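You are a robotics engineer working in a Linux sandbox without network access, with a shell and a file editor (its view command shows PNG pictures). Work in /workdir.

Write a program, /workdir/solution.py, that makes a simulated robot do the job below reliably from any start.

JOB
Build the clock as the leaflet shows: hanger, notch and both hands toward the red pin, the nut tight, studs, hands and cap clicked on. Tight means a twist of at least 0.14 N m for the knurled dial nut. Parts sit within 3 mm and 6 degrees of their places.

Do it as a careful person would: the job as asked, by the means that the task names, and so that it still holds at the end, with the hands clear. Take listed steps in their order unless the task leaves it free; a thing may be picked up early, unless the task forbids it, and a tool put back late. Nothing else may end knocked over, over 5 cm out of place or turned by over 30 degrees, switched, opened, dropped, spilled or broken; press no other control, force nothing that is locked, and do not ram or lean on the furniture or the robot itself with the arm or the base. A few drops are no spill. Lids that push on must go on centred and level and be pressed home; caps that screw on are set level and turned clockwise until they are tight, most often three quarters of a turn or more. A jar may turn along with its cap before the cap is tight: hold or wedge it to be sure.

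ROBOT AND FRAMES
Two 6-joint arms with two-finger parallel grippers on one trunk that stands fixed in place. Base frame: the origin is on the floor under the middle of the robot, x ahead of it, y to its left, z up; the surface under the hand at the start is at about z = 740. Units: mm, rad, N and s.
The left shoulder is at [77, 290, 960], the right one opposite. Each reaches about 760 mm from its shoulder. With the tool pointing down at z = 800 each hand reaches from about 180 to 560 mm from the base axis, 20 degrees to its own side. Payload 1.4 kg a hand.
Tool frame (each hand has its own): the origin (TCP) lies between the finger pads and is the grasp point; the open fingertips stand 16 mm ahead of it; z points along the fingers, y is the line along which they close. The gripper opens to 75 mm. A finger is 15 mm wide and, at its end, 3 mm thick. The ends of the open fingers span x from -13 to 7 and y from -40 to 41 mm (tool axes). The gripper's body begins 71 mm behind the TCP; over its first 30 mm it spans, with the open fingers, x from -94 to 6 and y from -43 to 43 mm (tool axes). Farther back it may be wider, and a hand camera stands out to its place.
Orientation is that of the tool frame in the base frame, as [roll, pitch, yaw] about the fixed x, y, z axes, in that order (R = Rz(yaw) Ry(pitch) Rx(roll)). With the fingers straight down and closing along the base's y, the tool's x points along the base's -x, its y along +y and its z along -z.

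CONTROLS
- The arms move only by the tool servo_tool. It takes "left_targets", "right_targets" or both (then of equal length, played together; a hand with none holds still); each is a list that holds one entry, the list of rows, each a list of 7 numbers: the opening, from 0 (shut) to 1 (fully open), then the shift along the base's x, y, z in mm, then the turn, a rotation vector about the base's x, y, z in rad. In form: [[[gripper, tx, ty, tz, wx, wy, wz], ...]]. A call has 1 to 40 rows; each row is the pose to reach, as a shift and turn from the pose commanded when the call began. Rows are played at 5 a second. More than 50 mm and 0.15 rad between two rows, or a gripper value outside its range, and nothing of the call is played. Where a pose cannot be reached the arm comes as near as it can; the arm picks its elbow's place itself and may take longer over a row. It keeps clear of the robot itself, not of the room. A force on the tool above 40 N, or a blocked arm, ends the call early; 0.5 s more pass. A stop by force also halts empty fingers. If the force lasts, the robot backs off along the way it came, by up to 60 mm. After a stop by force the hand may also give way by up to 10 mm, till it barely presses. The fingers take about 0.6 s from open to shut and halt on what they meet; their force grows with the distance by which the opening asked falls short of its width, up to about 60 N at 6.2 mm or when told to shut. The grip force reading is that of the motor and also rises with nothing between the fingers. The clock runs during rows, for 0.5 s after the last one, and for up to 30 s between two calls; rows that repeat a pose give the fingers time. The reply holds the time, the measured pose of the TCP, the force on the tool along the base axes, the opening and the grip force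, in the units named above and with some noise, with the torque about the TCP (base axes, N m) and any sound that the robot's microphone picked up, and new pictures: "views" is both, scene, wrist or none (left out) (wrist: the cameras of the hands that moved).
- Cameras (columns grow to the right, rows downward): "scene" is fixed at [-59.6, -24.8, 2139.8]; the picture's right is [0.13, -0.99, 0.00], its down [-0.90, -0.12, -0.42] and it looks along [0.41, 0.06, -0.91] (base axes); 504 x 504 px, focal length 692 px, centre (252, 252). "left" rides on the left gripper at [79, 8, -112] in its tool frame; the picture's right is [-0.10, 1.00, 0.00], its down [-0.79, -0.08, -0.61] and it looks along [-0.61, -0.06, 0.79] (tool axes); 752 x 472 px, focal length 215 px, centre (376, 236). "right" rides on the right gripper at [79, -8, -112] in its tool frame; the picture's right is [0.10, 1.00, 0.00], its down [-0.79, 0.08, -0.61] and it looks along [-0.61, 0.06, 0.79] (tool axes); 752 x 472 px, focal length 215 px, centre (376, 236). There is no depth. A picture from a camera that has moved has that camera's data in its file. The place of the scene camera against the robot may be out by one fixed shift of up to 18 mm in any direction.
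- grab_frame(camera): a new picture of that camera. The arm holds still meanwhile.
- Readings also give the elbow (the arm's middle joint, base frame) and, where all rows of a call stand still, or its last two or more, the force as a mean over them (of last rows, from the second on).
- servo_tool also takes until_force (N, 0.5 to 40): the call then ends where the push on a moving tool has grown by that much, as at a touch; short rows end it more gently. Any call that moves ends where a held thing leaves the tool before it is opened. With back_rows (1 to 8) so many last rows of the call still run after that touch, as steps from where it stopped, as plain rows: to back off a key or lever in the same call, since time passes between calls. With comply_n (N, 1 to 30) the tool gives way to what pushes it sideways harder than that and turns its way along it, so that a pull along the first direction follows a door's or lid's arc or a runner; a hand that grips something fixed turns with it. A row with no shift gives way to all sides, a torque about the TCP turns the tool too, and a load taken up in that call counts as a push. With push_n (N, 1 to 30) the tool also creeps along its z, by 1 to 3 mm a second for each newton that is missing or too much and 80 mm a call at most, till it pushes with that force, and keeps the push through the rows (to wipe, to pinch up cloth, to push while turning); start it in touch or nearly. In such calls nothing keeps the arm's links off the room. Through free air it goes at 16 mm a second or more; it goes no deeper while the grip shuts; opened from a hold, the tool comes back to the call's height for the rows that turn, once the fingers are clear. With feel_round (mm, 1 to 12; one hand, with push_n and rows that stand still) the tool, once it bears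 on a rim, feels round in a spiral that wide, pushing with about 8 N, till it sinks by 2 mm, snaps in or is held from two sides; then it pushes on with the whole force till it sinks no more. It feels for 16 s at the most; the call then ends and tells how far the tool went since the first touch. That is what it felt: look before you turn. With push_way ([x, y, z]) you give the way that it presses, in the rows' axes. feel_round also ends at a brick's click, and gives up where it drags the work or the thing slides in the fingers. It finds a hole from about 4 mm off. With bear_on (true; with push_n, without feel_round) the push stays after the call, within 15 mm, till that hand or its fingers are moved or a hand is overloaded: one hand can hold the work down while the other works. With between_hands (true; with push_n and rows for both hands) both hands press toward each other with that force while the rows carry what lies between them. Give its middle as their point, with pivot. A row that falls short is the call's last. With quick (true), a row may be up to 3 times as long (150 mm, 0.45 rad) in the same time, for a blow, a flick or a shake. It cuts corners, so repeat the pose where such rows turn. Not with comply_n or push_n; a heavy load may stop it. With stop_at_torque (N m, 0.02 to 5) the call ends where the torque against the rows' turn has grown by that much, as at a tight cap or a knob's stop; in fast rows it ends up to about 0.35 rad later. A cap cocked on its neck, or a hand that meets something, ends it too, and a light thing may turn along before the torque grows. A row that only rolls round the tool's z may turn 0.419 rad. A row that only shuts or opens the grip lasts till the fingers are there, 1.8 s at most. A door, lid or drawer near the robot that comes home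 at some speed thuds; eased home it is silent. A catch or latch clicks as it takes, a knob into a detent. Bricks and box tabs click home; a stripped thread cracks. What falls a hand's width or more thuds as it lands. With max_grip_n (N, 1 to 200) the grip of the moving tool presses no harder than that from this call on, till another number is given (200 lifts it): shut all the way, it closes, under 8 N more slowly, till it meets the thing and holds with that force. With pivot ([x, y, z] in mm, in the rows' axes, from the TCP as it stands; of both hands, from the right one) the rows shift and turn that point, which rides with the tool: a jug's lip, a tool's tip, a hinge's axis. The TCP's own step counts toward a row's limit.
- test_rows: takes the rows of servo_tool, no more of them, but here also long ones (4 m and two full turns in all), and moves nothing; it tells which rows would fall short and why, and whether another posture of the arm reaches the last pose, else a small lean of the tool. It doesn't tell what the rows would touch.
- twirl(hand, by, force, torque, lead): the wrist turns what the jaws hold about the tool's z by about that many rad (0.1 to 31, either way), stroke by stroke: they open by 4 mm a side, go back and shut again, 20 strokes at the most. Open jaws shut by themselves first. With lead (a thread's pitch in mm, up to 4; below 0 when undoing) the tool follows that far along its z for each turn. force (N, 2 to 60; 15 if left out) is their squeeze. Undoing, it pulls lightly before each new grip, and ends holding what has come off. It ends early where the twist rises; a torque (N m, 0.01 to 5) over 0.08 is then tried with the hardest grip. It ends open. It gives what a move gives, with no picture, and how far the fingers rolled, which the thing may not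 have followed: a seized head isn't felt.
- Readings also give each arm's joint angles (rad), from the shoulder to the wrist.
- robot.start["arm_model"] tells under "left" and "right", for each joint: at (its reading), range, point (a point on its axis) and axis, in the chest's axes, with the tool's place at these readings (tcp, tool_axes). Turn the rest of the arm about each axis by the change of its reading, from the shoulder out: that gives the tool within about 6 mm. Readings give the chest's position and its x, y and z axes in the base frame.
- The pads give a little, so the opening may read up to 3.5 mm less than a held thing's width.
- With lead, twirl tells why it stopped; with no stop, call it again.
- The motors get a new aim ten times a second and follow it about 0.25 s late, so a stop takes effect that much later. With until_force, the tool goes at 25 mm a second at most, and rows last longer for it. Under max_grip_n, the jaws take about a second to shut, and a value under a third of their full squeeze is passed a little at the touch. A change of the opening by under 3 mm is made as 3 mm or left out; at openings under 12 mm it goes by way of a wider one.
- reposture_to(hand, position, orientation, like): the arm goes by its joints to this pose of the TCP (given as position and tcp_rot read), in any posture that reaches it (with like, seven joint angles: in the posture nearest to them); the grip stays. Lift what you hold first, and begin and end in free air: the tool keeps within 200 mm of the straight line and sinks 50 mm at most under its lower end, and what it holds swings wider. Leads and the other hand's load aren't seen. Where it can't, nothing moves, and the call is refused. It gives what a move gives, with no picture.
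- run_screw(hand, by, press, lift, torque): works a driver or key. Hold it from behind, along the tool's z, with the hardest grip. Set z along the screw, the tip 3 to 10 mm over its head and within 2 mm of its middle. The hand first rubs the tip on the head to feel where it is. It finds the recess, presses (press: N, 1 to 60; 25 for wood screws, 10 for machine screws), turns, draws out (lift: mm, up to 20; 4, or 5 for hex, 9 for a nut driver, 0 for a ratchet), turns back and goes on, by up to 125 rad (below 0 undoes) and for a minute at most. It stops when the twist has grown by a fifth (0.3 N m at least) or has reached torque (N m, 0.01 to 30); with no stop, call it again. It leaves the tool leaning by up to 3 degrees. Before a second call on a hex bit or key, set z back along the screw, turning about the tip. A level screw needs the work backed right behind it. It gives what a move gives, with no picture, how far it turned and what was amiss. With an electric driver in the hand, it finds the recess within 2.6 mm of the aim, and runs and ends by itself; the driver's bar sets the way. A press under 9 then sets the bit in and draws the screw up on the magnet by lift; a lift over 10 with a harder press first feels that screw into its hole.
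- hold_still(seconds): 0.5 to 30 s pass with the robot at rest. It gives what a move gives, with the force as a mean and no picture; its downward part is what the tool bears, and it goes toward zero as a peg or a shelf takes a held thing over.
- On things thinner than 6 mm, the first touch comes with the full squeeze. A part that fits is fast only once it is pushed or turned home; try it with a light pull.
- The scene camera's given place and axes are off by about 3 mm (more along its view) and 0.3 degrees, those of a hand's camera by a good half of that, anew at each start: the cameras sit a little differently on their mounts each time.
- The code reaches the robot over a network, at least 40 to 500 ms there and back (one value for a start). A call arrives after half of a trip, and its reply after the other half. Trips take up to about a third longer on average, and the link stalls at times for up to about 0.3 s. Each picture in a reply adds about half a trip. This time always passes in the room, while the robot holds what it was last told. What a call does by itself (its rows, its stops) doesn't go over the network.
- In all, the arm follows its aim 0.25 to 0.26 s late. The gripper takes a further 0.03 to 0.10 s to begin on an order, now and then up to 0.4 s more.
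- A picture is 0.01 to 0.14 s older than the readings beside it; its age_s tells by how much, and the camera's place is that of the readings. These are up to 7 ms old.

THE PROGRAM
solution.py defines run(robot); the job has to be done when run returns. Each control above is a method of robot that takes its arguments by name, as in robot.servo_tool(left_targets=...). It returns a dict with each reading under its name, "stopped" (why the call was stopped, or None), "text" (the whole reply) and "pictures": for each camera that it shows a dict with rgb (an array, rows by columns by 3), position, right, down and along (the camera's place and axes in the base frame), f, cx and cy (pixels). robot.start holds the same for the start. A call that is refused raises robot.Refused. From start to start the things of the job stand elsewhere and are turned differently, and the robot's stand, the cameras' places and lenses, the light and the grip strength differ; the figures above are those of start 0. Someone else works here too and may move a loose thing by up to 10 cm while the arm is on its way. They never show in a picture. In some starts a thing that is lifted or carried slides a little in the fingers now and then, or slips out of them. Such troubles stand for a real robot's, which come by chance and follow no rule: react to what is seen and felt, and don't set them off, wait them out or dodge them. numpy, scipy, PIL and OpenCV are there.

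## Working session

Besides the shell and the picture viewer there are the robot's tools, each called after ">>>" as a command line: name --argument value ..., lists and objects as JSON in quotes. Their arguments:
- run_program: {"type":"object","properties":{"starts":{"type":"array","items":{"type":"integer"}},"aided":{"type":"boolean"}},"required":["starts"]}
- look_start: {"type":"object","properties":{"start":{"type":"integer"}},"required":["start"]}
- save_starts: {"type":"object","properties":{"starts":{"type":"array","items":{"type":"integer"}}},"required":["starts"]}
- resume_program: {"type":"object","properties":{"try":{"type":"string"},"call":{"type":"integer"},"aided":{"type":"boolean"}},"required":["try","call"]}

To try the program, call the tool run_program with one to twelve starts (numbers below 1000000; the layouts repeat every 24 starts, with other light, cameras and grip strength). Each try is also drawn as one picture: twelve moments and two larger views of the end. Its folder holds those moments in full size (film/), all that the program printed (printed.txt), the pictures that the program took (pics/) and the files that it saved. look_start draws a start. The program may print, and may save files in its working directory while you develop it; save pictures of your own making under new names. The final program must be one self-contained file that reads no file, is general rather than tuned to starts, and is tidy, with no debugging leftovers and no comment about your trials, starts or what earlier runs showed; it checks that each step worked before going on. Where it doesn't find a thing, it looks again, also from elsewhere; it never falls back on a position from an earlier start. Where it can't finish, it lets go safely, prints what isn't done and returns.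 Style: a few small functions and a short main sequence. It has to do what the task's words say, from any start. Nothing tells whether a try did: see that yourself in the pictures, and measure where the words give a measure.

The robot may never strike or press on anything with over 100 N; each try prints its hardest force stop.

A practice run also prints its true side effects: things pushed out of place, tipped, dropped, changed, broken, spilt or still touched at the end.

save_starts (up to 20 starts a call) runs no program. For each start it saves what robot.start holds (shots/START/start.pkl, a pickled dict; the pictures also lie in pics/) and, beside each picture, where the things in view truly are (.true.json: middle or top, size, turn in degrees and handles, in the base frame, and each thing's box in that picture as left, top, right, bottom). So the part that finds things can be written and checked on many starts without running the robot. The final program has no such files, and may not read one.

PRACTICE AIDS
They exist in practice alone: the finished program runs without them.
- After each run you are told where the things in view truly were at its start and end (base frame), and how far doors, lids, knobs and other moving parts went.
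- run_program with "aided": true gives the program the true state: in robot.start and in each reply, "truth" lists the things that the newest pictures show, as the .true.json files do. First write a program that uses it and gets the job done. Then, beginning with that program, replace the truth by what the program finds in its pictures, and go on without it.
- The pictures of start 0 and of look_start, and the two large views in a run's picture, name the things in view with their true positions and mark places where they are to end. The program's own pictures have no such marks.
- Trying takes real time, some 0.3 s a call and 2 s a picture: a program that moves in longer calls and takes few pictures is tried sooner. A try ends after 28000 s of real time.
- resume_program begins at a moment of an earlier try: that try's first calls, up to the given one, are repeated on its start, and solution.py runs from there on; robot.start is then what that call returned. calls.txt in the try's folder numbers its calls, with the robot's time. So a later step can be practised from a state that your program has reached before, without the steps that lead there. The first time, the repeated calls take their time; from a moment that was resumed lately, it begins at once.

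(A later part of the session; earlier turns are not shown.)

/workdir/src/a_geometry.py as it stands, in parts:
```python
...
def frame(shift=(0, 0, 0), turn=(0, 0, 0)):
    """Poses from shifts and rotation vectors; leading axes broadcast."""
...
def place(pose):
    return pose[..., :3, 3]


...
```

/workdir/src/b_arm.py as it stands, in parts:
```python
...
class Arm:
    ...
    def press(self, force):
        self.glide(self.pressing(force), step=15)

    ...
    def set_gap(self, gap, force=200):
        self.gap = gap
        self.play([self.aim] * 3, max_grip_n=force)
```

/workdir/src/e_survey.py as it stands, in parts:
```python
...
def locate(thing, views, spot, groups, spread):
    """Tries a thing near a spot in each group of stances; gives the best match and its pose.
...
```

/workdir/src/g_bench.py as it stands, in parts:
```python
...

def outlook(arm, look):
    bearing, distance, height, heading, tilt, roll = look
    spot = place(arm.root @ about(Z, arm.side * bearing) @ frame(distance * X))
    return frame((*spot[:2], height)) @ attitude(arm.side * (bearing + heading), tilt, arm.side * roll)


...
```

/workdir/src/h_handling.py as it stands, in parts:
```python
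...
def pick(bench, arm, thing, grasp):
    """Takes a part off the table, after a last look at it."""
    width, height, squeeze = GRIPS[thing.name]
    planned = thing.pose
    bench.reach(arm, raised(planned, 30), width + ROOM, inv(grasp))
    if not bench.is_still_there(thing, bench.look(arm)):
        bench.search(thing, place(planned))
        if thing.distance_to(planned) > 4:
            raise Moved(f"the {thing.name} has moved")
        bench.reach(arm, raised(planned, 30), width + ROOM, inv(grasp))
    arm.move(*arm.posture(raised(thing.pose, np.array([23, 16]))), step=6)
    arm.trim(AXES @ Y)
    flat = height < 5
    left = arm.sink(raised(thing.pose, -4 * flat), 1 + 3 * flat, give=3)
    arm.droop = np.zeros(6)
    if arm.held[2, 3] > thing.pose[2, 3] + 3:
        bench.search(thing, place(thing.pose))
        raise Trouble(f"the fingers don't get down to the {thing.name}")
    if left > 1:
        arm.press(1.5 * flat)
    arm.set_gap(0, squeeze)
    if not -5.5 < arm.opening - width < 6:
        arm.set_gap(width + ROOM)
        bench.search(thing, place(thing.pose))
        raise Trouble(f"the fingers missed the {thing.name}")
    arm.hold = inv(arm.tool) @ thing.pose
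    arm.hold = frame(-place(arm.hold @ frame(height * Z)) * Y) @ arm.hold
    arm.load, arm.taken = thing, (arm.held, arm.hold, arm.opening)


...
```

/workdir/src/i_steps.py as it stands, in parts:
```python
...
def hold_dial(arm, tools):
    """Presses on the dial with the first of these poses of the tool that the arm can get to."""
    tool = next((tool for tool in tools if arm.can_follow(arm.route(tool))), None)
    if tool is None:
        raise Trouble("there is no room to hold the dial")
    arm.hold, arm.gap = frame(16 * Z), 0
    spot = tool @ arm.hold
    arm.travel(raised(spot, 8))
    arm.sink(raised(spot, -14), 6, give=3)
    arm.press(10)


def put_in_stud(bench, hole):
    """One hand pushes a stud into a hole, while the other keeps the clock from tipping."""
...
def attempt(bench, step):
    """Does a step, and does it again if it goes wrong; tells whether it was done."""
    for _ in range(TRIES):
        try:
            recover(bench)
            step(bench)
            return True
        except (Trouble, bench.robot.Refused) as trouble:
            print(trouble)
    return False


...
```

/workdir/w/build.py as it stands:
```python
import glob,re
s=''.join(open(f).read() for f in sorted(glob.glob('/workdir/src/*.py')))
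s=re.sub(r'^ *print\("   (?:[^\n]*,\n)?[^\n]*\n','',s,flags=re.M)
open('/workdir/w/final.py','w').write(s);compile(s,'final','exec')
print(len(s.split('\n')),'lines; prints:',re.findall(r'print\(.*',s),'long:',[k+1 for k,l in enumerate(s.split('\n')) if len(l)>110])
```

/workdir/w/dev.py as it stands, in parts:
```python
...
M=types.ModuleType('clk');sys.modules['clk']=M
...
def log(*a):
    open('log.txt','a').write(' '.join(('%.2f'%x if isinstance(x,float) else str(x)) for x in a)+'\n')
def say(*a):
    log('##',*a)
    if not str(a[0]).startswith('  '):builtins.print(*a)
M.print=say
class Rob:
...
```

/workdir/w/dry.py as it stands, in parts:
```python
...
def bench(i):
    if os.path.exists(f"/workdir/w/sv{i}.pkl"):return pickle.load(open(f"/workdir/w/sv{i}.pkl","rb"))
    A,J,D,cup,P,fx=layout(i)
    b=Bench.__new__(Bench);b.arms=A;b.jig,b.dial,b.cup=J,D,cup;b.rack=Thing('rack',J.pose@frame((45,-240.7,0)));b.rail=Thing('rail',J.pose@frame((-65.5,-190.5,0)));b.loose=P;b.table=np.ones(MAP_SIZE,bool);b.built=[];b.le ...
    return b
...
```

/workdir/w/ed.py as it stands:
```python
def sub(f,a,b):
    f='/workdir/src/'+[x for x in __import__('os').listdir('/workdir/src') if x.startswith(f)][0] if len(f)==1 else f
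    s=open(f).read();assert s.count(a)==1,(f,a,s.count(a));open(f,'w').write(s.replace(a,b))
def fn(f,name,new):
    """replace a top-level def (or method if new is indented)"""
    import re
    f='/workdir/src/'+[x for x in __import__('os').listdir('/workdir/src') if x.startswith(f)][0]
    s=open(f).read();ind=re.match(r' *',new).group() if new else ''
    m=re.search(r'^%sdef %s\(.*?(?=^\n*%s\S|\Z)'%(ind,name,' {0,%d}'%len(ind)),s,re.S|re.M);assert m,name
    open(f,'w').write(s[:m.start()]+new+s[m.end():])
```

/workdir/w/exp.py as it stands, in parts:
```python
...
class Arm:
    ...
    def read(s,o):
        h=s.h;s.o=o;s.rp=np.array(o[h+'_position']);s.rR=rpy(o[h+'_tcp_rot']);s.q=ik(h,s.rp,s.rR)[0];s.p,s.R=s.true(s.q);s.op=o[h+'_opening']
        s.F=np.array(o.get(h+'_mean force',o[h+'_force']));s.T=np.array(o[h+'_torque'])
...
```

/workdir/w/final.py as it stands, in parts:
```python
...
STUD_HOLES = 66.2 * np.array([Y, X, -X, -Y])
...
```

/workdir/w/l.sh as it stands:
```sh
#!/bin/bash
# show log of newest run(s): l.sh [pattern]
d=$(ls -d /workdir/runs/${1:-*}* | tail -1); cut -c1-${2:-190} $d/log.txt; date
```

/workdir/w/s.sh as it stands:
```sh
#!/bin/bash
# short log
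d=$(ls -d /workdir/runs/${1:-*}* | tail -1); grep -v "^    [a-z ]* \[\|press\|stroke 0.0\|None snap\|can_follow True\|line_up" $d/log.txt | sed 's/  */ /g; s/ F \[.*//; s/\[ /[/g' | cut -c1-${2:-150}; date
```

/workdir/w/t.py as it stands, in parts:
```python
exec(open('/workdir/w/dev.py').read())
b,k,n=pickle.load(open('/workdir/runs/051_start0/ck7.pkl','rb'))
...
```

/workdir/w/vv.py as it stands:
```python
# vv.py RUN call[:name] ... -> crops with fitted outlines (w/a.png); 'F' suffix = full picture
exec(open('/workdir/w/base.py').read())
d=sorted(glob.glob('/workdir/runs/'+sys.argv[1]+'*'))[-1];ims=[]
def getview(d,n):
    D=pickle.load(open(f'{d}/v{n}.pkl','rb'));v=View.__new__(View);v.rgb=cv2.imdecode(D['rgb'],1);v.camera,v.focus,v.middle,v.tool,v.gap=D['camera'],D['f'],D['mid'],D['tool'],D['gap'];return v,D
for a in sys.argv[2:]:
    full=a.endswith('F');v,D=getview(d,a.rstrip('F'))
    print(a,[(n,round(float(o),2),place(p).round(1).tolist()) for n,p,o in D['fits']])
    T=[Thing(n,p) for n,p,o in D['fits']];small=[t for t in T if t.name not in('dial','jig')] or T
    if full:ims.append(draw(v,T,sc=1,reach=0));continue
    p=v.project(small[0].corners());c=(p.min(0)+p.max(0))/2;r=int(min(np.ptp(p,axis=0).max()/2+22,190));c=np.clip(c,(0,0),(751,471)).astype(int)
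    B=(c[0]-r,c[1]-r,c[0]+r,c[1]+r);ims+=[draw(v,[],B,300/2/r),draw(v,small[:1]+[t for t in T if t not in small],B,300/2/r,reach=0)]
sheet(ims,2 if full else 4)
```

```bash
cd /workdir; for r in 054 055; do grep -B7 -A1 "!!.*blocked" runs/${r}*/log.txt | cut -c1-170; echo; done; sed -n 372,379p runs/070_start46/calls.txt; sed -n 372,378p runs/070_start46/times.txt;  sed -n 349,353p runs/070_start46/times.txt; grep -h "press [lr] 10" runs/0*/log.txt | wc -l; grep -h -B2 "press [lr] 10" runs/0*/log.txt | grep -v "^--" | cut -c1-100
```

```text
441     gap 0 12.30 [ 470.8 -315.8  761.8] h1 t39 r0
441   picked, opening 12.30 tool off [-3.4  1.5 -1.8]
441 line_up right [567.8  50.1 809.9] h30 t39 r0 spare 33
444   hold change [ 0.  0. -0.] 0.0 deg seat change [-1.3 -0.5  1.7] held [574.9  55.6 808.4] TRUE [584.0, 49.0, 818.0] yaw 132.0 tilt 1
446     sink l [ 6.9 -5.2 15.3] F [0.2, 0.5, 3.2]
447     press l 10 [473.1  93.6 796.4] F [0.0, 0.0, 10.1] 
450     sink r [1.  2.6 3.4] F [-1.3, -0.7, 3.3]
   !! 451 stopped in row 33 (right hand): the arm was blocked (hand on something outside); the commanded pose is now the measured one None 
## the right arm stopped: stopped in row 33 (right hand): the arm was blocked (hand on something outside); the commanded pose is now the measured one

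255     sink r [ 1.2  3.1 13.3] F [-0.3, -0.6, 2.2]
10 cmd off [-49.7 -34.3 -73.5] 95 mm 0.27 rad [ 0.   7.5  4.8 14.6  0.9  0.1]
      got [2.0, 1.0, 9.9] err 91 mm 0.25 rad [ 0.1  6.7  5.5 13.1  0.2 -0.1] [554.4  49.2 795.6]
14 cmd off [-72.  -49.8 -98.1] 132 mm 0.38 rad [ 0.  10.5  6.7 20.4  1.3  0.1]
   !! 257 stopped in row 7 (right hand): the arm was blocked (hand on something outside); the commanded pose is now the measured one None 
the right arm stopped: stopped in row 7 (right hand): the arm was blocked (hand on something outside); the commanded pose is now the measured one [562.6  54.8 804.4] [0.2
--
17 cmd off [-52.4 -33.2 -93.7] 112 mm 0.27 rad [ 0.  11.5  5.6 10.3  2.   0.4]
      got [-4.7, -3.5, 15.1] err 107 mm 0.27 rad [ 0.1 10.8  5.1 10.7  0.8  0.4] [555.1  49.2 794.1]
20 cmd off [ -63.   -40.  -108.4] 132 mm 0.32 rad [ 0.  13.5  6.6 12.1  2.4  0.5]
      got [-3.6, -2.2, 18.4] err 126 mm 0.31 rad [ 0.1 12.1  7.5 11.   1.3  0.1] [554.8  49.3 793.1]
23 cmd off [ -74.   -47.2 -122.4] 151 mm 0.37 rad [ 0.1 15.5  7.6 14.   2.8  0.6]
      got [-5.6, -2.9, 20.7] err 143 mm 0.36 rad [ 0.1 14.5  7.  14.2  1.2  0.3] [553.7  49.1 791.7]
26 cmd off [ -85.4  -54.5 -135.7] 169 mm 0.42 rad [ 0.1 17.5  8.5 15.8  3.1  0.6]
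   !! 268 stopped in row 5 (right hand): the arm was blocked (hand on something outside); the commanded pose is now the measured one None 
the right arm stopped: stopped in row 5 (right hand): the arm was blocked (hand on something outside); the commanded pose is now the measured one [560.   52.5 800.3] [-1.

372 998.1 s grab_frame
373 998.4 s test_rows
374 1006.8 s servo_tool
375 1009.1 s servo_tool
376 1012.0 s servo_tool
377 1014.2 s servo_tool
378 1015.0 s reposture_to
379 1017.0 s servo_tool
372 grab_frame 0.0 0.8
373 test_rows 0.0 0.3
374 servo_tool 8.8 5.3
375 servo_tool 2.3 2.8
376 servo_tool 2.9 4.7
377 servo_tool 2.2 1.9
378 reposture_to 0.8 0.7
349 test_rows 0.0 0.3
350 servo_tool 8.5 4.7
351 servo_tool 2.2 2.5
352 servo_tool 2.2 3.6
353 servo_tool 2.8 4.7
21
444   hold change [ 0.  0. -0.] 0.0 deg seat change [-1.3 -0.5  1.7] held [574.9  55.6 808.4] TRUE [
446     sink l [ 6.9 -5.2 15.3] F [0.2, 0.5, 3.2]
447     press l 10 [473.1  93.6 796.4] F [0.0, 0.0, 10.1] 
367     can_follow True [457.3 103.5 808.8] h-30 t50 r-0
369     sink l [ 6.  -4.3 15.3] F [-0.5, 0.9, 2.8]
370     press l 10 [471.6  94.4 796.3] F [1.0, -0.9, 8.8] 
419     can_follow True [457.3 103.5 808.8] h-30 t50 r-0
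421     sink l [ 5.5 -5.4 15.4] F [-0.1, 0.3, 2.5]
422     press l 10 [471.2  93.  796.5] F [0.1, -0.1, 9.1] 
339     can_follow True [457.3 103.5 808.8] h-30 t50 r-0
341     sink l [ 6.3 -3.8 15.3] F [0.1, 1.0, 2.4]
342     press l 10 [472.   94.6 796.5] F [1.1, -0.7, 10.4] 
363     can_follow True [461.8   3.7 810. ] h60 t40 r0
365     sink r [ 3.3  2.7 15.4] F [-1.6, -1.8, 4.0]
366     press r 10 [468.9  14.7 796.9] F [0.6, -0.6, 10.9] 
387     can_follow True [551.6 102.7 811. ] h-45 t30 r-0
389     sink l [ 0.3 -0.5 14.7] F [-0.5, -0.2, 3.2]
390     press l 10 [556.3  97.8 795. ] F [-2.2, 0.8, 8.3] 
409     can_follow True [461.3 104.7 810.1] h-60 t40 r-0
411     sink l [ 0.9 -3.3 15. ] F [-2.5, 1.7, 4.4]
412     press l 10 [466.1  93.8 797. ] F [2.5, -3.0, 7.0] 
390     can_follow True [458.9 -99.3 812. ] h60 t40 r0
392     sink r [ 1.4  2.8 13.1] F [-0.1, -0.5, 3.9]
393     press r 10 [464.  -88.2 796.8] F [0.3, -0.2, 8.8] 
441     can_follow True [456.4  -0.6 812. ] h-30 t40 r0
443     sink l [ 3.4 -2.4 13.2] F [-2.5, 3.0, 5.1]
444     press l 10 [466.9  -7.6 795.9] F [1.1, -0.2, 11.3] 
465     can_follow True [549.2 -96.6 812.9] h45 t30 r0
467     sink r [ 0.5  1.7 12.7] F [3.3, 0.4, 4.1]
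468     press r 10 [553.6 -89.8 795.2] F [-0.9, -0.2, 9.2] 
488     can_follow True [460.2   2.3 812. ] h-75 t40 r-0
490     sink l [ 2.1 -1.1 13.3] F [-0.9, 1.0, 4.4]
491     press l 10 [463.4  -7.9 796.2] F [0.1, 0.7, 9.4] 
295     can_follow True [521.5 -45.2 812. ] h60 t40 r0
297     sink r [ 1.3  1.6 13.2] F [-0.6, -1.0, 2.7]
298     press r 10 [525.7 -35.6 796.5] F [-3.5, -1.0, 8.5] 
318     can_follow True [518.3  56.2 810.7] h-45 t50 r-0
320     sink l [ 4.2 -2.8 13.3] F [-1.3, 1.4, 2.8]
321     press l 10 [528.8  45.6 796.5] F [-0.9, -0.6, 9.5] 
341     can_follow True [609.7  55.3 812. ] h-45 t40 r-0
343     sink l [ 1.7 -1.4 13.1] F [-0.7, 0.4, 1.9]
344     press l 10 [617.4  46.7 796. ] F [1.9, -0.2, 10.2] 
391     can_follow True [521.   55.7 812. ] h-60 t40 r-0
393     sink l [ 0.6 -1.5 13.2] F [-0.8, 0.5, 2.4]
394     press l 10 [525.6  46.5 797. ] F [1.0, 0.1, 9.9] 
312     can_follow True [464.6  44.7 812. ] h60 t40 r0
314     sink r [ 3.3  2.4 13.7] F [-0.6, 0.0, 3.4]
315     press r 10 [471.9  54.5 796.3] F [-1.3, -0.8, 9.4] 
338     can_follow True [462.3  47.  812. ] h30 t40 r-0
340     sink r [ 2.7  1.9 13.8] F [0.8, 0.1, 2.4]
341     press r 10 [472.3  53.1 796.1] F [0.8, 2.1, 10.1] 
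463     can_follow True [554.9 141.6 812.9] h-30 t30 r-0
465     sink l [ 1.1 -1.3 13.2] F [-1.5, -0.2, 3.0]
466     press l 10 [561.5 136.5 796.2] F [2.9, -0.4, 9.7] 
486     can_follow True [465.3 145.7 812. ] h-60 t40 r-0
488     sink l [ 2.2 -1.8 13.9] F [-0.7, 0.0, 3.0]
489     press l 10 [471.3 135.8 797.7] F [0.2, 0.3, 9.4] 
325     can_follow True [ 553.1 -195.8  812.9] h30 t30 r0
327     sink r [ 0.4  1.  12.7] F [-0.4, -0.3, 2.3]
328     press r 10 [ 558.3 -191.6  795. ] F [-2.5, -0.4, 8.6] 
349     can_follow True [460.9 -97.6 810.5] h-45 t50 r-0
351     sink l [ 2.1 -4.4 13.3] F [0.4, 0.5, 2.7]
352     press l 10 [ 470.2 -108.6  796.1] F [1.9, -1.1, 8.7] 
```

```bash
cd /workdir; python3 - <<'E'
exec(open('w/ed.py').read())
sub('h','''    if left > 1:
        arm.press(1.5 * flat)
    arm.set_gap(0, squeeze)
    if not -5.5 < arm.opening - width < 6:''','''    if left > 1:
        arm.press(min(squeeze / 2, 5) * flat)
    arm.set_gap(0, squeeze)
    if not .6 * width < arm.opening < width + 6:''')
sub('i','''    arm.press(10)''','''    arm.press(6)''')
sub('i','''        except (Trouble, bench.robot.Refused) as trouble:
            print(trouble)''','''        except Exception as trouble:    # also a refusal, or a picture that gives nothing to go by
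            print(trouble)''')
sub('w/dev.py','''    log('##',*a)
''','''    log('##',*a)
    if isinstance(a[0],Exception) and not isinstance(a[0],M.Trouble):log(traceback.format_exc()[-1200:])
''')
E
echo "until=99;tries=3" > w/cfg.py; python3 w/build.py; (time python3 w/sv.py 0 3 8 12 20 21 22) 2>&1 | cut -c1-200
```

```text
1629 lines; prints: ['print(things, margin=0):', 'print(others)', 'print(trouble)', 'print("Not done: " + ", ".join(name for name, _ in to_do) if to_do else "The clock is built.")'] long: [866, 1008, 1014, 1137, 1604]
Traceback (most recent call last):
  File "/workdir/w/sv.py", line 5, in <module>
    A,W,T=load(s);b=Bench.__new__(Bench);b.arms=A
          ~~~~^^^
  File "<string>", line 12, in load
  File "<string>", line 7, in raw
KeyError: 0

real	0m0.448s
user	0m0.326s
sys	0m0.078s
```

```bash
cd /workdir; ls runs | sed -n 1,200p | tr '\n' ' '; ls w/sv*.pkl | tr '\n' ' '; cat w/dry.py | head -40
```

```text
003_start20 004_start0 006_start0 006_start16 006_start7 007_start0 008_start0 009_start0 010_start0 011_start0 012_start0 013_start0 014_start0 015_start0 016_start0 017_start0 018_start0 019_start0 020_start0 021_start0 022_start0 023_start0 024_start0 025_start0 026_start0 027_start0 028_start0 029_start0 030_start0 031_start0 032_start0 033_start0 034_start0 035_start0 036_start0 037_start0 038_start0 039_start0 040_start0 041_start10 041_start11 041_start12 041_start18 041_start2 041_start20 041_start21 041_start22 041_start23 041_start3 041_start7 041_start8 042_start20 043_start11 043_start12 043_start18 043_start2 043_start21 043_start22 043_start23 043_start3 043_start7 043_start8 044_start0 045_start0 046_start0 047_start0 048_start0 049_start0 050_start0 051_start0 052_start0 053_start0 054_start0 055_start0 056_start0 057_start0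 058_start0 059_start0 060_start69 061_start69 062_start69 063_start69 064_start35 065_start35 066_start35 067_start35 068_start35 069_start32 070_start46 071_start46 w/sv11.pkl w/sv12.pkl w/sv18.pkl w/sv2.pkl w/sv20.pkl w/sv21.pkl w/sv22.pkl w/sv23.pkl w/sv3.pkl w/sv7.pkl w/sv8.pkl exec(open('/workdir/w/p1.py').read().split("if __name__")[0])
f=lambda T:'%d/%d'%(wrapped(heading_of(T[:3,1])-90),np.degrees(np.arcsin(-T[2,0])))+(' R%d'%np.degrees(np.arcsin(T[2,1])) if abs(T[2,1])>.05 else '')
OUT=[]
def pick(b,a,t,g):
    a.load,a.hold=t,inv(g);T=t.pose@g;tops=b.tops(b.things(t));c=effort(a,T[None],GRIPS[t.name][0],tops)[0]
    OUT.append(f'{a.name[0]}:{t.name[:4]}{t.pose[:2,3].astype(int)}'+(f'L{lean_of(t.pose):.0f}' if lean_of(t.pose)>2 else '')+f' {f(T)} e{c:.1f}')
def put_down(b,a,p):OUT.append(f'-> {p[:2,3].astype(int)} L{lean_of(p):.0f} {f(p@inv(a.hold))};');a.load.pose=p if abs(lean_of(p)-100)>1 else frame(place(p)*(1,1,0)+740*Z)@about(Z,heading_of(p[:3,2]))@resting(a.load,90);a.load=None
Bench.search=lambda *a:None
def bench(i):
    if os.path.exists(f"/workdir/w/sv{i}.pkl"):return pickle.load(open(f"/workdir/w/sv{i}.pkl","rb"))
    A,J,D,cup,P,fx=layout(i)
    b=Bench.__new__(Bench);b.arms=A;b.jig,b.dial,b.cup=J,D,cup;b.rack=Thing('rack',J.pose@frame((45,-240.7,0)));b.rail=Thing('rail',J.pose@frame((-65.5,-190.5,0)));b.loose=P;b.table=np.ones(MAP_SIZE,bool);b.built=[];b.leaflet=(CELLS[...,0]>J.pose[0,3]+208)&(abs(CELLS[...,1]-J.pose[1,3])<200)
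    return b
def do(b,name,seats,toll=None,down=0):
    if not any(t.name==name for t in b.loose):return OUT.append("(hidden)")
    n=len(OUT);t=part_named(b,name)
    try:
        a,s=fetch(b,t,seats,toll);OUT.append('=> '+f(s@inv(a.hold))+' |')
        if len(OUT)==n+2 and float(OUT[n].split('e')[-1])<4:del OUT[n:]
    except Trouble as e:OUT.append(f'FAIL {name} {t.pose[:2,3]} |');s=seats[0]
    t.pose=raised(s,-down);b.loose.remove(t);b.built.append(t)
if __name__=='__main__':
  for i in map(int,sys.argv[1:]) if sys.argv[1:] else range(24):
    b=bench(i);OUT.clear();t0=time.time();J=b.jig.pose;clear_round_jig(b);OUT.append('||')
    do(b,'movement',raised(J,30)[None]);do(b,'rubber washer',raised(J,50)@TURNS,down=4);b.dial.pose=D=raised(J,49)
    do(b,'brass washer',raised(D,10)@TURNS,down=4);do(b,'nut',raised(D,11.5)@TURNS,down=-2)
    for hole in STUD_HOLES:
        helps={a:holdings(b,b.other(a),hole) for a in b.arms}
        do(b,'stud',D@frame(hole+Z)@TURNS,lambda a,T:(crowding(a,T,helps[a][0])+helps[a][1]).min(1,initial=np.inf))
    for n,(h,_) in SEATS.items():do(b,n,raised(D,h)@(TURNS if n=='cap' else TURNS[:1]))
    print(i,J[:2,3].astype(int),'%.0fs'%(time.time()-t0),' '.join(OUT),flush=True)
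```

```bash
cd /workdir; (time python3 w/sv.py 3 8 12 20 21 22 2 7 11 18 23) 2>&1 | cut -c1-220; sed -n '866p;1008p;1014p;1137p;1604p' w/final.py
```

```text
3 26s [563.79 104.79 740.  ] leaflet [ 710. -700.] [898. 698.] []
    [('stud', [4.0, -1.0, -0.0], 90, 92)] [ 158. -576.] [898. 698.]
8 52s [513.99  94.56 740.  ] leaflet [ 662. -700.] [898. 698.] []
    [('stud', [-3.0, -1.0, 0.0], 180, 180), ('stud', [-7.0, -1.0, 0.0], 0, 0)] [ 104. -588.] [898. 698.]
12 43s [509.35  49.86 740.  ] leaflet [ 656. -700.] [898. 698.] []
    [('stud', [-2.0, -1.0, 2.0], 50, 48)] [ 104. -632.] [898. 698.]
20 35s [563.92 101.21 740.  ] leaflet [ 710. -700.] [898. 698.] []
    [] [ 160. -578.] [898. 698.]
21 39s [508.21 -49.11 740.  ] leaflet [ 656. -700.] [898. 698.] []
    [('stud', [1.0, -2.0, -0.0], 90, 92)] [ 104. -700.] [898. 632.]
22 42s [ 511.64 -148.42  740.  ] leaflet [ 658. -700.] [898. 698.] []
    [] [ 110. -700.] [898. 530.]
2 45s [518.96   1.58 740.  ] leaflet [ 740. -700.] [898. 698.] []
    [] [ 112. -678.] [898. 684.]
7 30s [559.98 149.21 740.  ] leaflet [ 706. -700.] [898. 698.] []
    [] [ 156. -532.] [898. 698.]
11 38s [569.17   3.76 740.  ] leaflet [ 744. -700.] [898. 698.] []
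    [] [ 100. -676.] [898. 686.]
18 41s [514.39 150.03 740.  ] leaflet [ 662. -700.] [898. 698.] []
    [] [ 112. -530.] [898. 698.]
23 29s [522.75 147.25 740.  ] leaflet [ 670. -700.] [898. 698.] []
    [] [ 120. -532.] [898. 698.]

real	7m23.941s
user	7m26.782s
sys	0m3.741s
    + [(x, side * y, z, 27) for x, y, z in ((-28, 12, -38), (-20, 20, -72), (-68, 20, -72)) for side in (1, -1)]
PARTS = ("movement", "minute hand", "hour hand", "rubber washer", "nut", "brass washer", "cap") + ("stud",) * 4
LOOKS = ((45, 330, 960, 0, 5, 0), (35, 300, 890, 10, -10, -20), (30, 450, 920, -10, 20, 30), (20, 320, 940, -25, 30, -10),
        match, pose = locate(thing, [view], place(thing.pose), [frame(-place(thing.pose)) @ thing.pose[None]], 4)
    *[(f"stud {k + 1}", lambda bench, hole=hole: put_in_stud(bench, hole)) for k, hole in enumerate(STUD_HOLES)],
```

```bash
cd /workdir; python3 - <<'E'
exec(open('w/ed.py').read())
sub('f','''    + [(x, side * y, z, 27) for x, y, z in ((-28, 12, -38), (-20, 20, -72), (-68, 20, -72)) for side in (1, -1)]
''','''    + [(x, side * y, z, 27) for x, y, z in ((-28, 12, -38), (-20, 20, -72), (-68, 20, -72))
       for side in (1, -1)]
''')
sub('g','''PARTS = ("movement", "minute hand", "hour hand", "rubber washer", "nut", "brass washer", "cap") + ("stud",) * 4
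''','''PARTS = ("movement", "minute hand", "hour hand", "rubber washer", "nut", "brass washer", "cap",
         "stud", "stud", "stud", "stud")
''')
s=open('src/g_bench.py').read()
a=s.index('LOOKS = ');b=s.index('\n\n\ndef outlook')
L=eval(s[a+8:b]);rows=[', '.join(map(str,L[i:i+3])) for i in range(0,15,3)]
open('src/g_bench.py','w').write(s[:a]+'LOOKS = ('+',\n         '.join(rows)+')'+s[b:])
sub('g','''        match, pose = locate(thing, [view], place(thing.pose), [frame(-place(thing.pose)) @ thing.pose[None]], 4)
''','''        stance = frame(-place(thing.pose)) @ thing.pose
        match, pose = locate(thing, [view], place(thing.pose), [stance[None]], 4)
''')
sub('i','''    *[(f"stud {k + 1}", lambda bench, hole=hole: put_in_stud(bench, hole)) for k, hole in enumerate(STUD_HOLES)],
''','''    *[(f"stud {k + 1}", lambda bench, k=k: put_in_stud(bench, STUD_HOLES[k])) for k in range(4)],
''')
E
python3 w/build.py; grep -A5 "^LOOKS" src/g_bench.py
```

```text
1632 lines; prints: ['print(things, margin=0):', 'print(others)', 'print(trouble)', 'print("Not done: " + ", ".join(name for name, _ in to_do) if to_do else "The clock is built.")'] long: []
LOOKS = ((45, 330, 960, 0, 5, 0), (35, 300, 890, 10, -10, -20), (30, 450, 920, -10, 20, 30),
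         (20, 320, 940, -25, 30, -10), (0, 485, 900, 15, 13, -15), (-5, 540, 890, -10, 42, 50),
         (-10, 400, 875, 50, 30, -5), (-10, 300, 875, 0, -12, -50), (-20, 460, 965, 0, 22, 10),
         (-30, 455, 880, 75, 5, 15), (-35, 520, 875, -70, 30, 15), (-38, 520, 875, 0, 18, -15),
         (-45, 400, 875, 25, 40, -45), (-55, 340, 890, 15, 0, 55), (-58, 440, 960, -15, 15, 0))
```

>>> run_program --starts '[36,27]' --aided true

```text
start 36: the program ran to its end; ended at 1295 s after 470 calls; force stops 0; side effects: none; picture: runs/072_start36/film.png
truly, at the start (base frame, mm): clock movement middle [249.0, 102.0, 769.0], turned -137.0 degrees; poured dial middle [575.0, 285.0, 795.0], turned -125.0 degrees; rubber washer middle [484.0, -56.0, 741.0], turned 170.0 degrees; brass washer middle [450.0, -209.0, 741.0], turned 163.0 degrees; knurled dial nut middle [521.0, -116.0, 744.0], turned -163.0 degrees; hour stud middle [535.0, -59.0, 746.0], turned 58.0 degrees; hour stud middle [611.0, -173.0, 747.0], turned -159.0 degrees; hour stud middle [431.0, -38.0, 747.0], turned 44.0 degrees; hour stud middle [362.0, -230.0, 747.0], turned 136.0 degrees; short hour hand middle [364.0, -35.0, 744.0], turned -52.0 degrees; long minute hand middle [492.0, 181.0, 744.0], turned -61.0 degrees; centre cap middle [551.0, -51.0, 745.0], turned 175.0 degrees
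truly, at the end (base frame, mm): poured dial middle [519.0, 50.0, 792.0], turned -90.0 degrees; brass washer middle [519.0, 50.0, 796.0], turned 101.0 degrees; knurled dial nut middle [519.0, 50.0, 801.0], turned -178.0 degrees; hour stud middle [586.0, 50.0, 797.0], turned -70.0 degrees; hour stud middle [454.0, 49.0, 797.0], turned -139.0 degrees; hour stud middle [519.0, 116.0, 797.0], turned 35.0 degrees; hour stud middle [520.0, -16.0, 797.0], turned 156.0 degrees; short hour hand middle [539.0, 51.0, 812.0], turned -89.0 degrees; long minute hand middle [552.0, 51.0, 820.0], turned -90.0 degrees; centre cap middle [519.0, 50.0, 830.0], turned -164.0 degrees
the left arm stopped: out of reach
the right arm stopped: out of reach
END at step 15 of 15 calls 470 time 1295.4 real 1008

start 27: the program ran to its end; ended at 2041 s after 544 calls; force stops 0; side effects: none; picture: runs/072_start27/film.png
truly, at the start (base frame, mm): clock movement middle [405.0, 124.0, 769.0], turned -108.0 degrees; poured dial middle [625.0, 335.0, 795.0], turned -125.0 degrees; rubber washer middle [518.0, -27.0, 741.0], turned -171.0 degrees; brass washer middle [418.0, -109.0, 741.0], turned -153.0 degrees; knurled dial nut middle [382.0, 57.0, 744.0], turned 97.0 degrees; hour stud middle [399.0, -54.0, 747.0], turned 101.0 degrees; hour stud middle [478.0, 8.0, 747.0], turned 132.0 degrees; hour stud middle [631.0, -250.0, 747.0], turned 27.0 degrees; hour stud middle [643.0, -111.0, 747.0], turned -4.0 degrees; short hour hand middle [415.0, 502.0, 744.0], turned -2.0 degrees; long minute hand middle [465.0, 330.0, 744.0], turned -59.0 degrees; centre cap middle [370.0, -135.0, 745.0], turned -70.0 degrees
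truly, at the end (base frame, mm): poured dial middle [570.0, 100.0, 792.0], turned -90.0 degrees; knurled dial nut middle [570.0, 100.0, 801.0], turned 83.0 degrees; hour stud middle [403.0, -56.0, 747.0], turned 101.0 degrees; hour stud middle [571.0, 166.0, 797.0], turned 132.0 degrees; hour stud middle [631.0, -250.0, 747.0], turned 27.0 degrees; hour stud middle [643.0, -111.0, 747.0], turned -4.0 degrees; short hour hand middle [415.0, 502.0, 744.0], turned -2.0 degrees; long minute hand middle [465.0, 330.0, 744.0], turned -59.0 degrees; centre cap middle [370.0, -135.0, 745.0], turned -70.0 degrees
the fingers missed the brass washer
the stud has fallen off
the stud can't be found
the stud doesn't find its seat
END at step 8 of 15 calls 544 time 2040.5 real 1682
```

```bash
cd /workdir; w/s.sh 072_start36 190 | head -120; grep "!!.*reach" runs/072_start36/log.txt
```

```text
===== 0 finding the parts call 0 time 0 real 0
===== 1 making room call 70 time 157.30 real 135
70 pick right cap [539.9 -51.4 740. ] lean 0 [536.4 -53.4 760.8] h30 t30 r0
72 still True [539.3 -51. 740. ] yaw 0.00 TRUE [551.0, -51.0, 745.0] yaw 175.0 tilt 0
75 sink r [-1.2 -0.4 -1. ]
76 picked, opening 11.60 tool off [-1. -0.4 -0.9]
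76 put_down right [380. -100. 740.] lean 0 [375.6 -102.6 759.9] h30 t30 r0
80 sink r [0.2 0.5 4.5]
===== 2 the movement call 82 time 213.00 real 165
83 pick left movement [230. 110. 740.] lean 0 [229.3 112.8 777.3] h-77 t25 r0
 !! 85 None None left hand out of reach, approached as far as the arm can: row 23 (row 23: the arm would meet the robot's body; short by 4.0 mm and 0.0 rad) [0.754, -0.014, 0.0, 2.597, 0.136
## the left arm stopped: out of reach
87 pick left movement [230. 110. 740.] lean 0 [229.3 112.8 777.3] h-77 t25 r0
89 still True [231.4 108.3 740. ] yaw -46.79 TRUE [249.0, 102.0, 769.0] yaw -137.0 tilt 0
92 sink l [-0.8 0.5 -0.3]
93 picked, opening 6.20 tool off [-0.7 0.1 -0.1]
96 hold change [0.6 -0.1 0.7] -0.1 deg seat change [0.3 0.4 -0.6] held [505.5 50.6 794.5] TRUE [528.0, 50.0, 824.0] yaw -90.0 tilt 0
## movement [-0.6 -0.3 -0. ]
## built_in movement 0.58 [0.8 -0.3 -0.8] 0.31
105 built [508.5 50. 770. ] TRUE [530.0, 50.0, 799.0] yaw -90.0 tilt 0
===== 3 the rubber washer call 105 time 271.50 real 193
106 pick left rubber washer [472.5 -56.3 740. ] lean 0 [469.4 -53.7 757.3] h-40 t30 r0
108 still True [471.9 -56. 740. ] yaw 0.00 TRUE [484.0, -56.0, 741.0] yaw 170.0 tilt 0
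111 sink l [-1.2 -0.8 4.2]
113 picked, opening 21.10 tool off [-1.7 -0.4 0.1]
116 hold change [1.9 -1.5 0.4] -0.0 deg seat change [0.1 0.3 -1. ] held [509.2 48.5 841.4] TRUE [520.0, 50.0, 844.0] yaw -177.0 tilt 5
124 sink l [-0.4 0.1 -0.2]
## built_in rubber washer 0.66 [-0.5 1.1 0.1] -0.00
127 built [508.5 50. 786. ] TRUE [519.0, 51.0, 787.0] yaw -177.0 tilt 0
===== 4 the dial call 127 time 309.30 real 214
## dial 0.68 [565.2 284.9 791.7]
## dial in hand 0.79 [-2.8 2. -2.3] [-0.1 0.5 -0.5] off [-4. -2.2 67.9] [-0.4 1.7 -0.6]
## dial in hand 0.80 [0.1 0.2 -0.5] [-0.1 -0. 0. ] off [-1.1 -2.9 59.9] [-0. 0.1 0.3]
153 sink r [-1.3 1.3 -0. ]
## dial on 0.74 [-2.8 0.7 1.8] [0.3 0.1 0.7]
===== 5 the brass washer call 156 time 370.50 real 250
157 pick right brass washer [438.2 -208.7 740. ] lean 0 [436.4 -213.5 756.9] h70 t35 r0
160 still True [441.3 -208.1 740. ] yaw 0.00 TRUE [450.0, -209.0, 741.0] yaw 163.0 tilt 0
163 sink r [-0.6 -0.8 4.8]
 !! 166 None None right hand out of reach, approached as far as the arm can: row 1 (row 1: the arm can't take that pose from this posture; short by 0.0 mm and 0.052 rad) [-0.876, 0.264, 0.0,
## the right arm stopped: out of reach
169 pick right brass washer [441.3 -208.1 740. ] lean 0 [441.3 -212.1 757.3] h90 t30 r0
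171 still False [441.3 -208.1 740. ] yaw 0.00 TRUE [455.0, -201.0, 741.0] yaw 167.0 tilt 0
171 search brass washer [441.3 -208.1 740. ]
174 found [443.9 -201.4 740. ] lean 0 TRUE [455.0, -201.0, 741.0] yaw 167.0 tilt 0
174 pick right brass washer [443.9 -201.4 740. ] lean 0 [443.9 -205.4 757.3] h90 t30 r0
177 still True [445.1 -201.1 740. ] yaw 0.00 TRUE [455.0, -201.0, 741.0] yaw 167.0 tilt 0
180 sink r [-0.8 -0.2 4.7]
182 picked, opening 19.80 tool off [0.2 -0.6 0.3]
185 hold change [1.2 1.2 -0.2] 0.0 deg seat change [-0.8 -2.2 -0.6] held [508.1 51.4 840.4] TRUE [518.0, 50.0, 843.0] yaw 105.0 tilt 1
191 sink r [2. 1.3 -1.3]
## built_in brass washer 0.86 [0.2 0.9 -0.5] -0.00
194 built [508.5 50. 795. ] TRUE [520.0, 48.0, 796.0] yaw 105.0 tilt 0
===== 6 the nut call 194 time 452.60 real 290
195 pick right nut [509.4 -115.9 740. ] lean 0 [504.5 -117.6 758.6] h20 t35 r0
197 still True [510.6 -114.3 740. ] yaw 0.00 TRUE [521.0, -116.0, 744.0] yaw -163.0 tilt 0
199 sink r [-3.1 -0.5 -1.1]
200 picked, opening 19.80 tool off [-2.9 -0.2 -1. ]
203 hold change [0.2 -0.1 0.3] 0.0 deg seat change [-1. -2. -0.6] held [507. 49.6 841.8] TRUE [519.0, 50.0, 847.0] yaw -143.0 tilt 1
210 sink r [0.9 1.5 1.8]
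## built_in nut 0.42 [0.2 0.2 0.2] -0.00
213 built [508.5 50. 802.5] TRUE [520.0, 49.0, 807.0] yaw -143.0 tilt 0
===== 7 tightening the nut call 213 time 489.10 real 316
 !! 278 stopped in row 15 (left hand): the torque grew by the amount asked; the commanded pose is now the measured one None 
## twist 0.13
## twist 0.17
## twist 0.29
## twist 0.44
===== 8 stud 1 call 286 time 793.40 real 589
288 pick left stud [419.1 -38.1 740. ] lean 0 [414.2 -36.3 766.6] h-20 t35 r0
290 still True [419.7 -37.5 740. ] yaw 0.00 TRUE [431.0, -38.0, 747.0] yaw 44.0 tilt 0
293 sink l [-1.6 0.2 0.3]
294 picked, opening 12.20 tool off [-1.9 0.6 -1.3]
297 hold change [0.5 0.1 0.6] 0.0 deg seat change [0.6 -0. -0.2] held [508.6 117.2 809.5] TRUE [520.0, 117.0, 817.0] yaw 34.0 tilt 3
300 sink r [2. 2.5 13.2]
303 sink l [0.8 -0.2 4.8]
304 push l 23 moved [-0.2 -0.2 -0.8] snap
## built_in stud 0.52 [-1.4 0.4 0.3] 0.00
308 built [508.5 116.2 790. ] TRUE [521.0, 115.0, 797.0] yaw 34.0 tilt 0
===== 9 stud 2 call 308 time 842.20 real 634
310 pick right stud [528.4 -59. 742.1] lean 50 [521.1 -65.4 760.3] h90 t40 r0
313 still True [529. -59.1 742.1] yaw -176.61 TRUE [535.0, -59.0, 746.0] yaw 58.0 tilt 48
315 sink r [-1.4 -0.8 -0.1]
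316 picked, opening 14.00 tool off [-1.1 -0.8 0.3]
316 put_down right [358. 40. 742.1] lean 50 [347.9 39.2 760.6] h50 t40 r0
320 sink r [0.1 0.5 4.1]
322 search stud [358. 40. 742.1]
335 found [356.4 39.1 742.1] lean 50 TRUE [364.0, 43.0, 746.0] yaw 16.0 tilt 48
335 pick right stud [356.4 39.1 742.1] lean 50 [346.6 48.7 764.4] h136 t-0 r0
338 still True [357.4 39.6 742.1] yaw 137.09 TRUE [364.0, 43.0, 746.0] yaw 16.0 tilt 48
341 sink r [-1.3 1.5 -0.1]
342 picked, opening 12.00 tool off [-1.2 1.2 -1. ]
345 hold change [0.2 -0.3 -0.4] -0.0 deg seat change [-0.4 -0.2 -0.5] held [575. 49.4 808.6] TRUE [587.0, 48.0, 816.0] yaw -70.0 tilt 6
348 sink l [2.3 -2.4 13.4]
351 sink r [0.7 -0. 4.7]
352 push r 23 moved [-0.2 0.8 0.9] 
353 sink r [0.7 1.6 4.2]
355 sink r [0.7 1.6 3.8]
356 push r 23 moved [-0.4 -0.5 0.1] snap
## built_in stud 0.56 [0.1 0. -0.3] 0.00
360 built [574.7 49.9 790. ] TRUE [587.0, 50.0, 797.0] yaw -71.0 tilt 0
===== 10 stud 3 call 360 time 1006.80 real 763
362 pick right stud [599.3 -173.9 740. ] lean 0 [593.1 -174.9 766.1] h10 t40 r0
365 still True [599.1 -173.5 740. ] yaw 0.00 TRUE [611.0, -173.0, 747.0] yaw -159.0 tilt 0
368 sink r [1.4 -0.8 0.5]
369 picked, opening 12.10 tool off [1.8 -0.8 0.8]
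372 hold change [0.2 -0.1 0.4] 0.0 deg seat change [0.4 -0.6 -0.5] held [442.2 49.5 808.5] TRUE [454.0, 50.0, 816.0] yaw -139.0 tilt 0
375 sink l [-0.2 -2. 13.2]
377 sink r [1.3 3.6 9.1]
379 sink r [0.8 -0. 4.8]
380 push r 23 moved [0.1 -0.5 -0.8] snap
## built_in stud 0.72 [0.5 0.2 -0.2] 0.00
384 built [442.3 50. 790. ] TRUE [455.0, 49.0, 797.0] yaw -139.0 tilt 0
===== 11 stud 4 call 384 time 1068.50 real 822
386 pick right stud [349.7 -230.1 740. ] lean 0 [345.7 -230.8 767. ] h10 t30 r0
389 still True [354. -228.4 740. ] yaw 0.00 TRUE [362.0, -230.0, 747.0] yaw 136.0 tilt 0
392 sink r [-0.1 0.7 -0. ]
393 picked, opening 12.30 tool off [0.4 0.9 0.1]
396 hold change [0.5 0.6 0.8] -0.0 deg seat change [0.7 -1.3 -0.6] held [508.1 -15.2 809.8] TRUE [519.0, -15.0, 818.0] yaw 155.0 tilt 3
399 sink l [2.2 -1.9 13.7]
   !! 85 None None left hand out of reach, approached as far as the arm can: row 23 (row 23: the arm would meet the robot's body; short by 4.0 mm and 0.0 rad) [0.754, -0.014, 0.0, 2.597, 0.136, 1.286, -0.539] [-0.881, 0.288, 0.0, 1.529, 1.278, 1.546, 0.005]
   !! 166 None None right hand out of reach, approached as far as the arm can: row 1 (row 1: the arm can't take that pose from this posture; short by 0.0 mm and 0.052 rad) [-0.876, 0.264, 0.0, 1.557, 1.269, 1.559, -0.005] [0.063, 0.604, 0.0, 2.032, 0.192, 0.983, -1.066]
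```

```bash
cd /workdir; w/l.sh 072_start27 170 | sed -n '/===== 5/,/===== 6/p;/===== 8/,$p' | head -150
```

```text
===== 5 the brass washer call 142 time 350.70 real 226
143 pick left brass washer [ 413.6 -105.3  740. ] lean 0 [ 409.5 -100.5  756.4] h-50 t40 r0
146   still True [ 413.3 -106.3  740. ] yaw 0.00 TRUE [418.0, -109.0, 741.0] yaw -153.0 tilt 0
149     sink l [ 2.2 -4.3  5.6] F [-2.1, 3.2, 3.3]
150     press l 5 [ 414.5 -109.5  740.6] F [0.3, 0.9, 4.1] 
152 search brass washer [ 413.3 -106.3  740. ]
156   found [ 404.2 -101.   740. ] lean 0 TRUE [409.0, -105.0, 741.0] yaw -122.0 tilt 0
## the fingers missed the brass washer
156 pick left brass washer [ 404.2 -101.   740. ] lean 0 [400.2 -96.2 756.4] h-50 t40 r0
159   still True [ 404.4 -100.7  740. ] yaw 0.00 TRUE [409.0, -105.0, 741.0] yaw -122.0 tilt 0
162     sink l [ 0.3 -2.8  5.4] F [-0.6, 2.5, 4.1]
163     press l 5 [ 403.1 -103.3  740.6] F [1.9, -0.3, 4.1] 
164   picked, opening 19.60 tool off [-2.6 -3.2  0.5]
164 line_up left [560.8 109.4 815.9] h-50 t40 r-0 spare 87
167   hold change [-0.8  1.1 -0.6] 0.0 deg seat change [-2.1 -0.8 -0.2] held [562.8 107.3 840.7] TRUE [569.0, 102.0, 842.0] yaw -120.0 tilt 1
172     sink l [ 1.7 -1.9  7.7] F [-0.2, 0.4, 2.2]
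175     sink l [ 0.4  0.2 -0.4] F [1.6, 0.3, 0.9]
##    built_in brass washer 0.70 [ 0.8 -1.  -0.7] -0.00
178   built [564.2 105.2 795. ] TRUE [569.0, 99.0, 796.0] yaw -120.0 tilt 0
===== 6 the nut call 178 time 447.10 real 275
===== 8 stud 1 call 277 time 841.90 real 647
279 pick left stud [472.3  12.7 740. ] lean 0 [468.8  14.8 767. ] h-30 t30 r0
281   still True [473.1  12.6 740. ] yaw 0.00 TRUE [478.0, 8.0, 747.0] yaw 132.0 tilt 0
283     sink l [-2.   0.8 -1.3] F [-1.6, 1.4, 0.0]
284   picked, opening 12.10 tool off [-1.8  0.7 -1.2]
284 line_up left [558.6 174.4 815.8] h-30 t30 r-0 spare 78
287   hold change [ 0.6 -0.6  0.3] -0.0 deg seat change [-0.3 -0.8  0.4] held [563.  171.6 808.3] TRUE [569.0, 167.0, 816.0] yaw 132.0 tilt 2
288     can_follow True [516.2  54.3 811.9] h60 t40 r0
290     sink r [-0.1  3.2 13. ] F [0.3, 0.4, 2.7]
291     press r 6 [520.5  66.1 797.3] F [3.3, 3.1, 7.6] 
293     sink l [ 2.1 -0.7  3.6] F [-1.1, -0.1, 2.8]
   !! 294 None snap 
294     push l 23 moved [ 0.   0.7 -0.8] snap
295     press r 0 [521.2  66.7 799.6] F [-1.0, -0.7, -0.5] 
##    built_in stud 0.25 [-1.6  1.   0.9] 0.00
298 search stud [563.8 171.4 790. ]
350   found [500.3 100.7 797.1] lean 50 TRUE [571.0, 166.0, 797.0] yaw 132.0 tilt 0
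## the stud has fallen off
350 pick left stud [500.3 100.7 797.1] lean 50 [479.6 102.7 815. ] h-5 t40 r0
353   still False [500.3 100.7 797.1] yaw 174.60 TRUE [571.0, 166.0, 797.0] yaw 132.0 tilt 0
353 search stud [500.3 100.7 797.1]
384   found [499.2  97.1 797.1] lean 50 TRUE [571.0, 166.0, 797.0] yaw 132.0 tilt 0
384 pick left stud [499.2  97.1 797.1] lean 50 [481.8 108.6 815. ] h-33 t40 r0
387   still False [499.2  97.1 797.1] yaw 146.67 TRUE [571.0, 166.0, 797.0] yaw 132.0 tilt 0
387 search stud [499.2  97.1 797.1]
## the stud can't be found
470 pick left stud [393.9 -50.  740. ] lean 0 [391.3 -46.9 767. ] h-50 t30 r0
473   still True [395.3 -49.5 740. ] yaw 0.00 TRUE [399.0, -54.0, 747.0] yaw 101.0 tilt 0
475     sink l [-0.1  1.8 -2.5] F [-1.3, 1.9, 0.6]
476   picked, opening 12.40 tool off [ 0.1  1.7 -2.4]
476 line_up left [559.2 174.  814.6] h-30 t30 r-0 spare 77
479   hold change [ 0.6 -0.3  0.4] 0.0 deg seat change [0.4 0.5 0.3] held [562.4 173.  808.6] TRUE [568.0, 168.0, 816.0] yaw 122.0 tilt 2
480     can_follow True [516.2  54.3 811.9] h60 t40 r0
482     sink r [ 0.   1.9 13.2] F [-1.5, -0.6, 2.7]
483     press r 6 [520.8  64.7 797.3] F [0.9, 0.2, 6.8] 
484     sink l [ 4.7 -0.  16.6] F [-0.7, 0.2, 4.6]
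485     sink l [ 1.1  0.2 17. ] F [-2.3, 0.1, 2.3]
487     sink l [ 3.2 -0.2 16.5] F [-0.9, 0.1, 5.2]
489     sink l [ 1.8 -1.1 16.5] F [-2.1, 0.2, 4.4]
491     sink l [-1.3 -1.1 16.7] F [-1.6, 0.3, 3.4]
493     sink l [ 0.2 -2.4 16.7] F [0.1, 0.2, 4.3]
495     sink l [-0.3  0.3 16.6] F [-1.4, 1.1, 3.6]
496     sink l [-0.3  1.9 17. ] F [-1.0, -0.8, 2.4]
498     sink l [ 2.6  2.  16.7] F [-0.6, 0.3, 5.2]
500     sink l [ 3.4 -2.1 16.7] F [0.5, -1.3, 3.6]
501     sink l [ 1.6 -2.3 17.2] F [2.2, -0.5, 2.2]
503     sink l [-6.7 -0.7 15.8] F [-1.9, 0.6, 6.9]
505     sink l [ 3.9 -2.9 16.4] F [0.1, -0.8, 4.9]
506     sink l [ 1.  -1.7 17.1] F [1.1, 1.1, 2.4]
508     sink l [ 2.6  1.5 16.6] F [-2.7, 1.1, 3.6]
510     sink l [-6.5  3.5 11.4] F [1.9, 0.0, 4.9]
511     sink l [-6.3  3.8 11.6] F [-4.2, 1.4, 4.2]
512     sink l [-6.2  2.9 11.5] F [-1.2, 1.6, 4.9]
513     sink l [-6.2  2.7 11.5] F [-1.3, 1.7, 5.3]
515     sink l [10.7 -2.9 11.4] F [-1.9, 0.7, 4.0]
516     sink l [ 4.1 -3.1 16.8] F [-0.2, 0.1, 3.8]
517     sink l [-6.6  0.2 16.8] F [-1.0, -0.4, 2.7]
518     sink l [-0.1 -0.1 17.3] F [0.0, 0.8, 2.3]
520     sink l [-0.1 -0.4 16.7] F [-0.1, 0.3, 3.0]
## the stud doesn't find its seat
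523 put_down left [396.1 -48.8 740. ] lean 0 [392.8 -44.8 764.6] h-50 t30 r-0
526     sink l [ 0.7 -2.8  3.5] F [-0.4, 0.1, 2.4]
527     press l 0 [397.4 -52.1 740.2] F [-1.7, 0.9, 0.6] 
528 search stud [396.1 -48.8 740. ]
543   found [397.7 -51.7 740. ] lean 0 TRUE [403.0, -56.0, 747.0] yaw 101.0 tilt 0
## END at step 8 of 15 calls 544 time 2040.50 real 1682
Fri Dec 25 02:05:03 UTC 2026
```

```bash
cd /workdir; ls runs/072_start27/v29* runs/072_start27/v35*; python3 w/vv.py 072_start27 298 350 353 146 159
```

```text
runs/072_start27/v298.pkl
runs/072_start27/v353.pkl
runs/072_start27/v356.pkl
runs/072_start27/v358.pkl
298 [('dial', 0.52, [564.5, 105.4, 789.7]), ('stud', 0.25, [562.4, 172.5, 791.6])]Traceback (most recent call last):
  File "/workdir/w/vv.py", line 7, in <module>
    full=a.endswith('F');v,D=getview(d,a.rstrip('F'))
                             ~~~~~~~^^^^^^^^^^^^^^^^^
  File "/workdir/w/vv.py", line 5, in getview
    D=pickle.load(open(f'{d}/v{n}.pkl','rb'));v=View.__new__(View);v.rgb=cv2.imdecode(D['rgb'],1);v.camera,v.focus,v.middle,v.tool,v.gap=D['camera'],D['f'],D['mid'],D['tool'],D['gap'];return v,D
                  ~~~~^^^^^^^^^^^^^^^^^^^^^^
FileNotFoundError: [Errno 2] No such file or directory: '/workdir/runs/072_start27/v350.pkl'
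```

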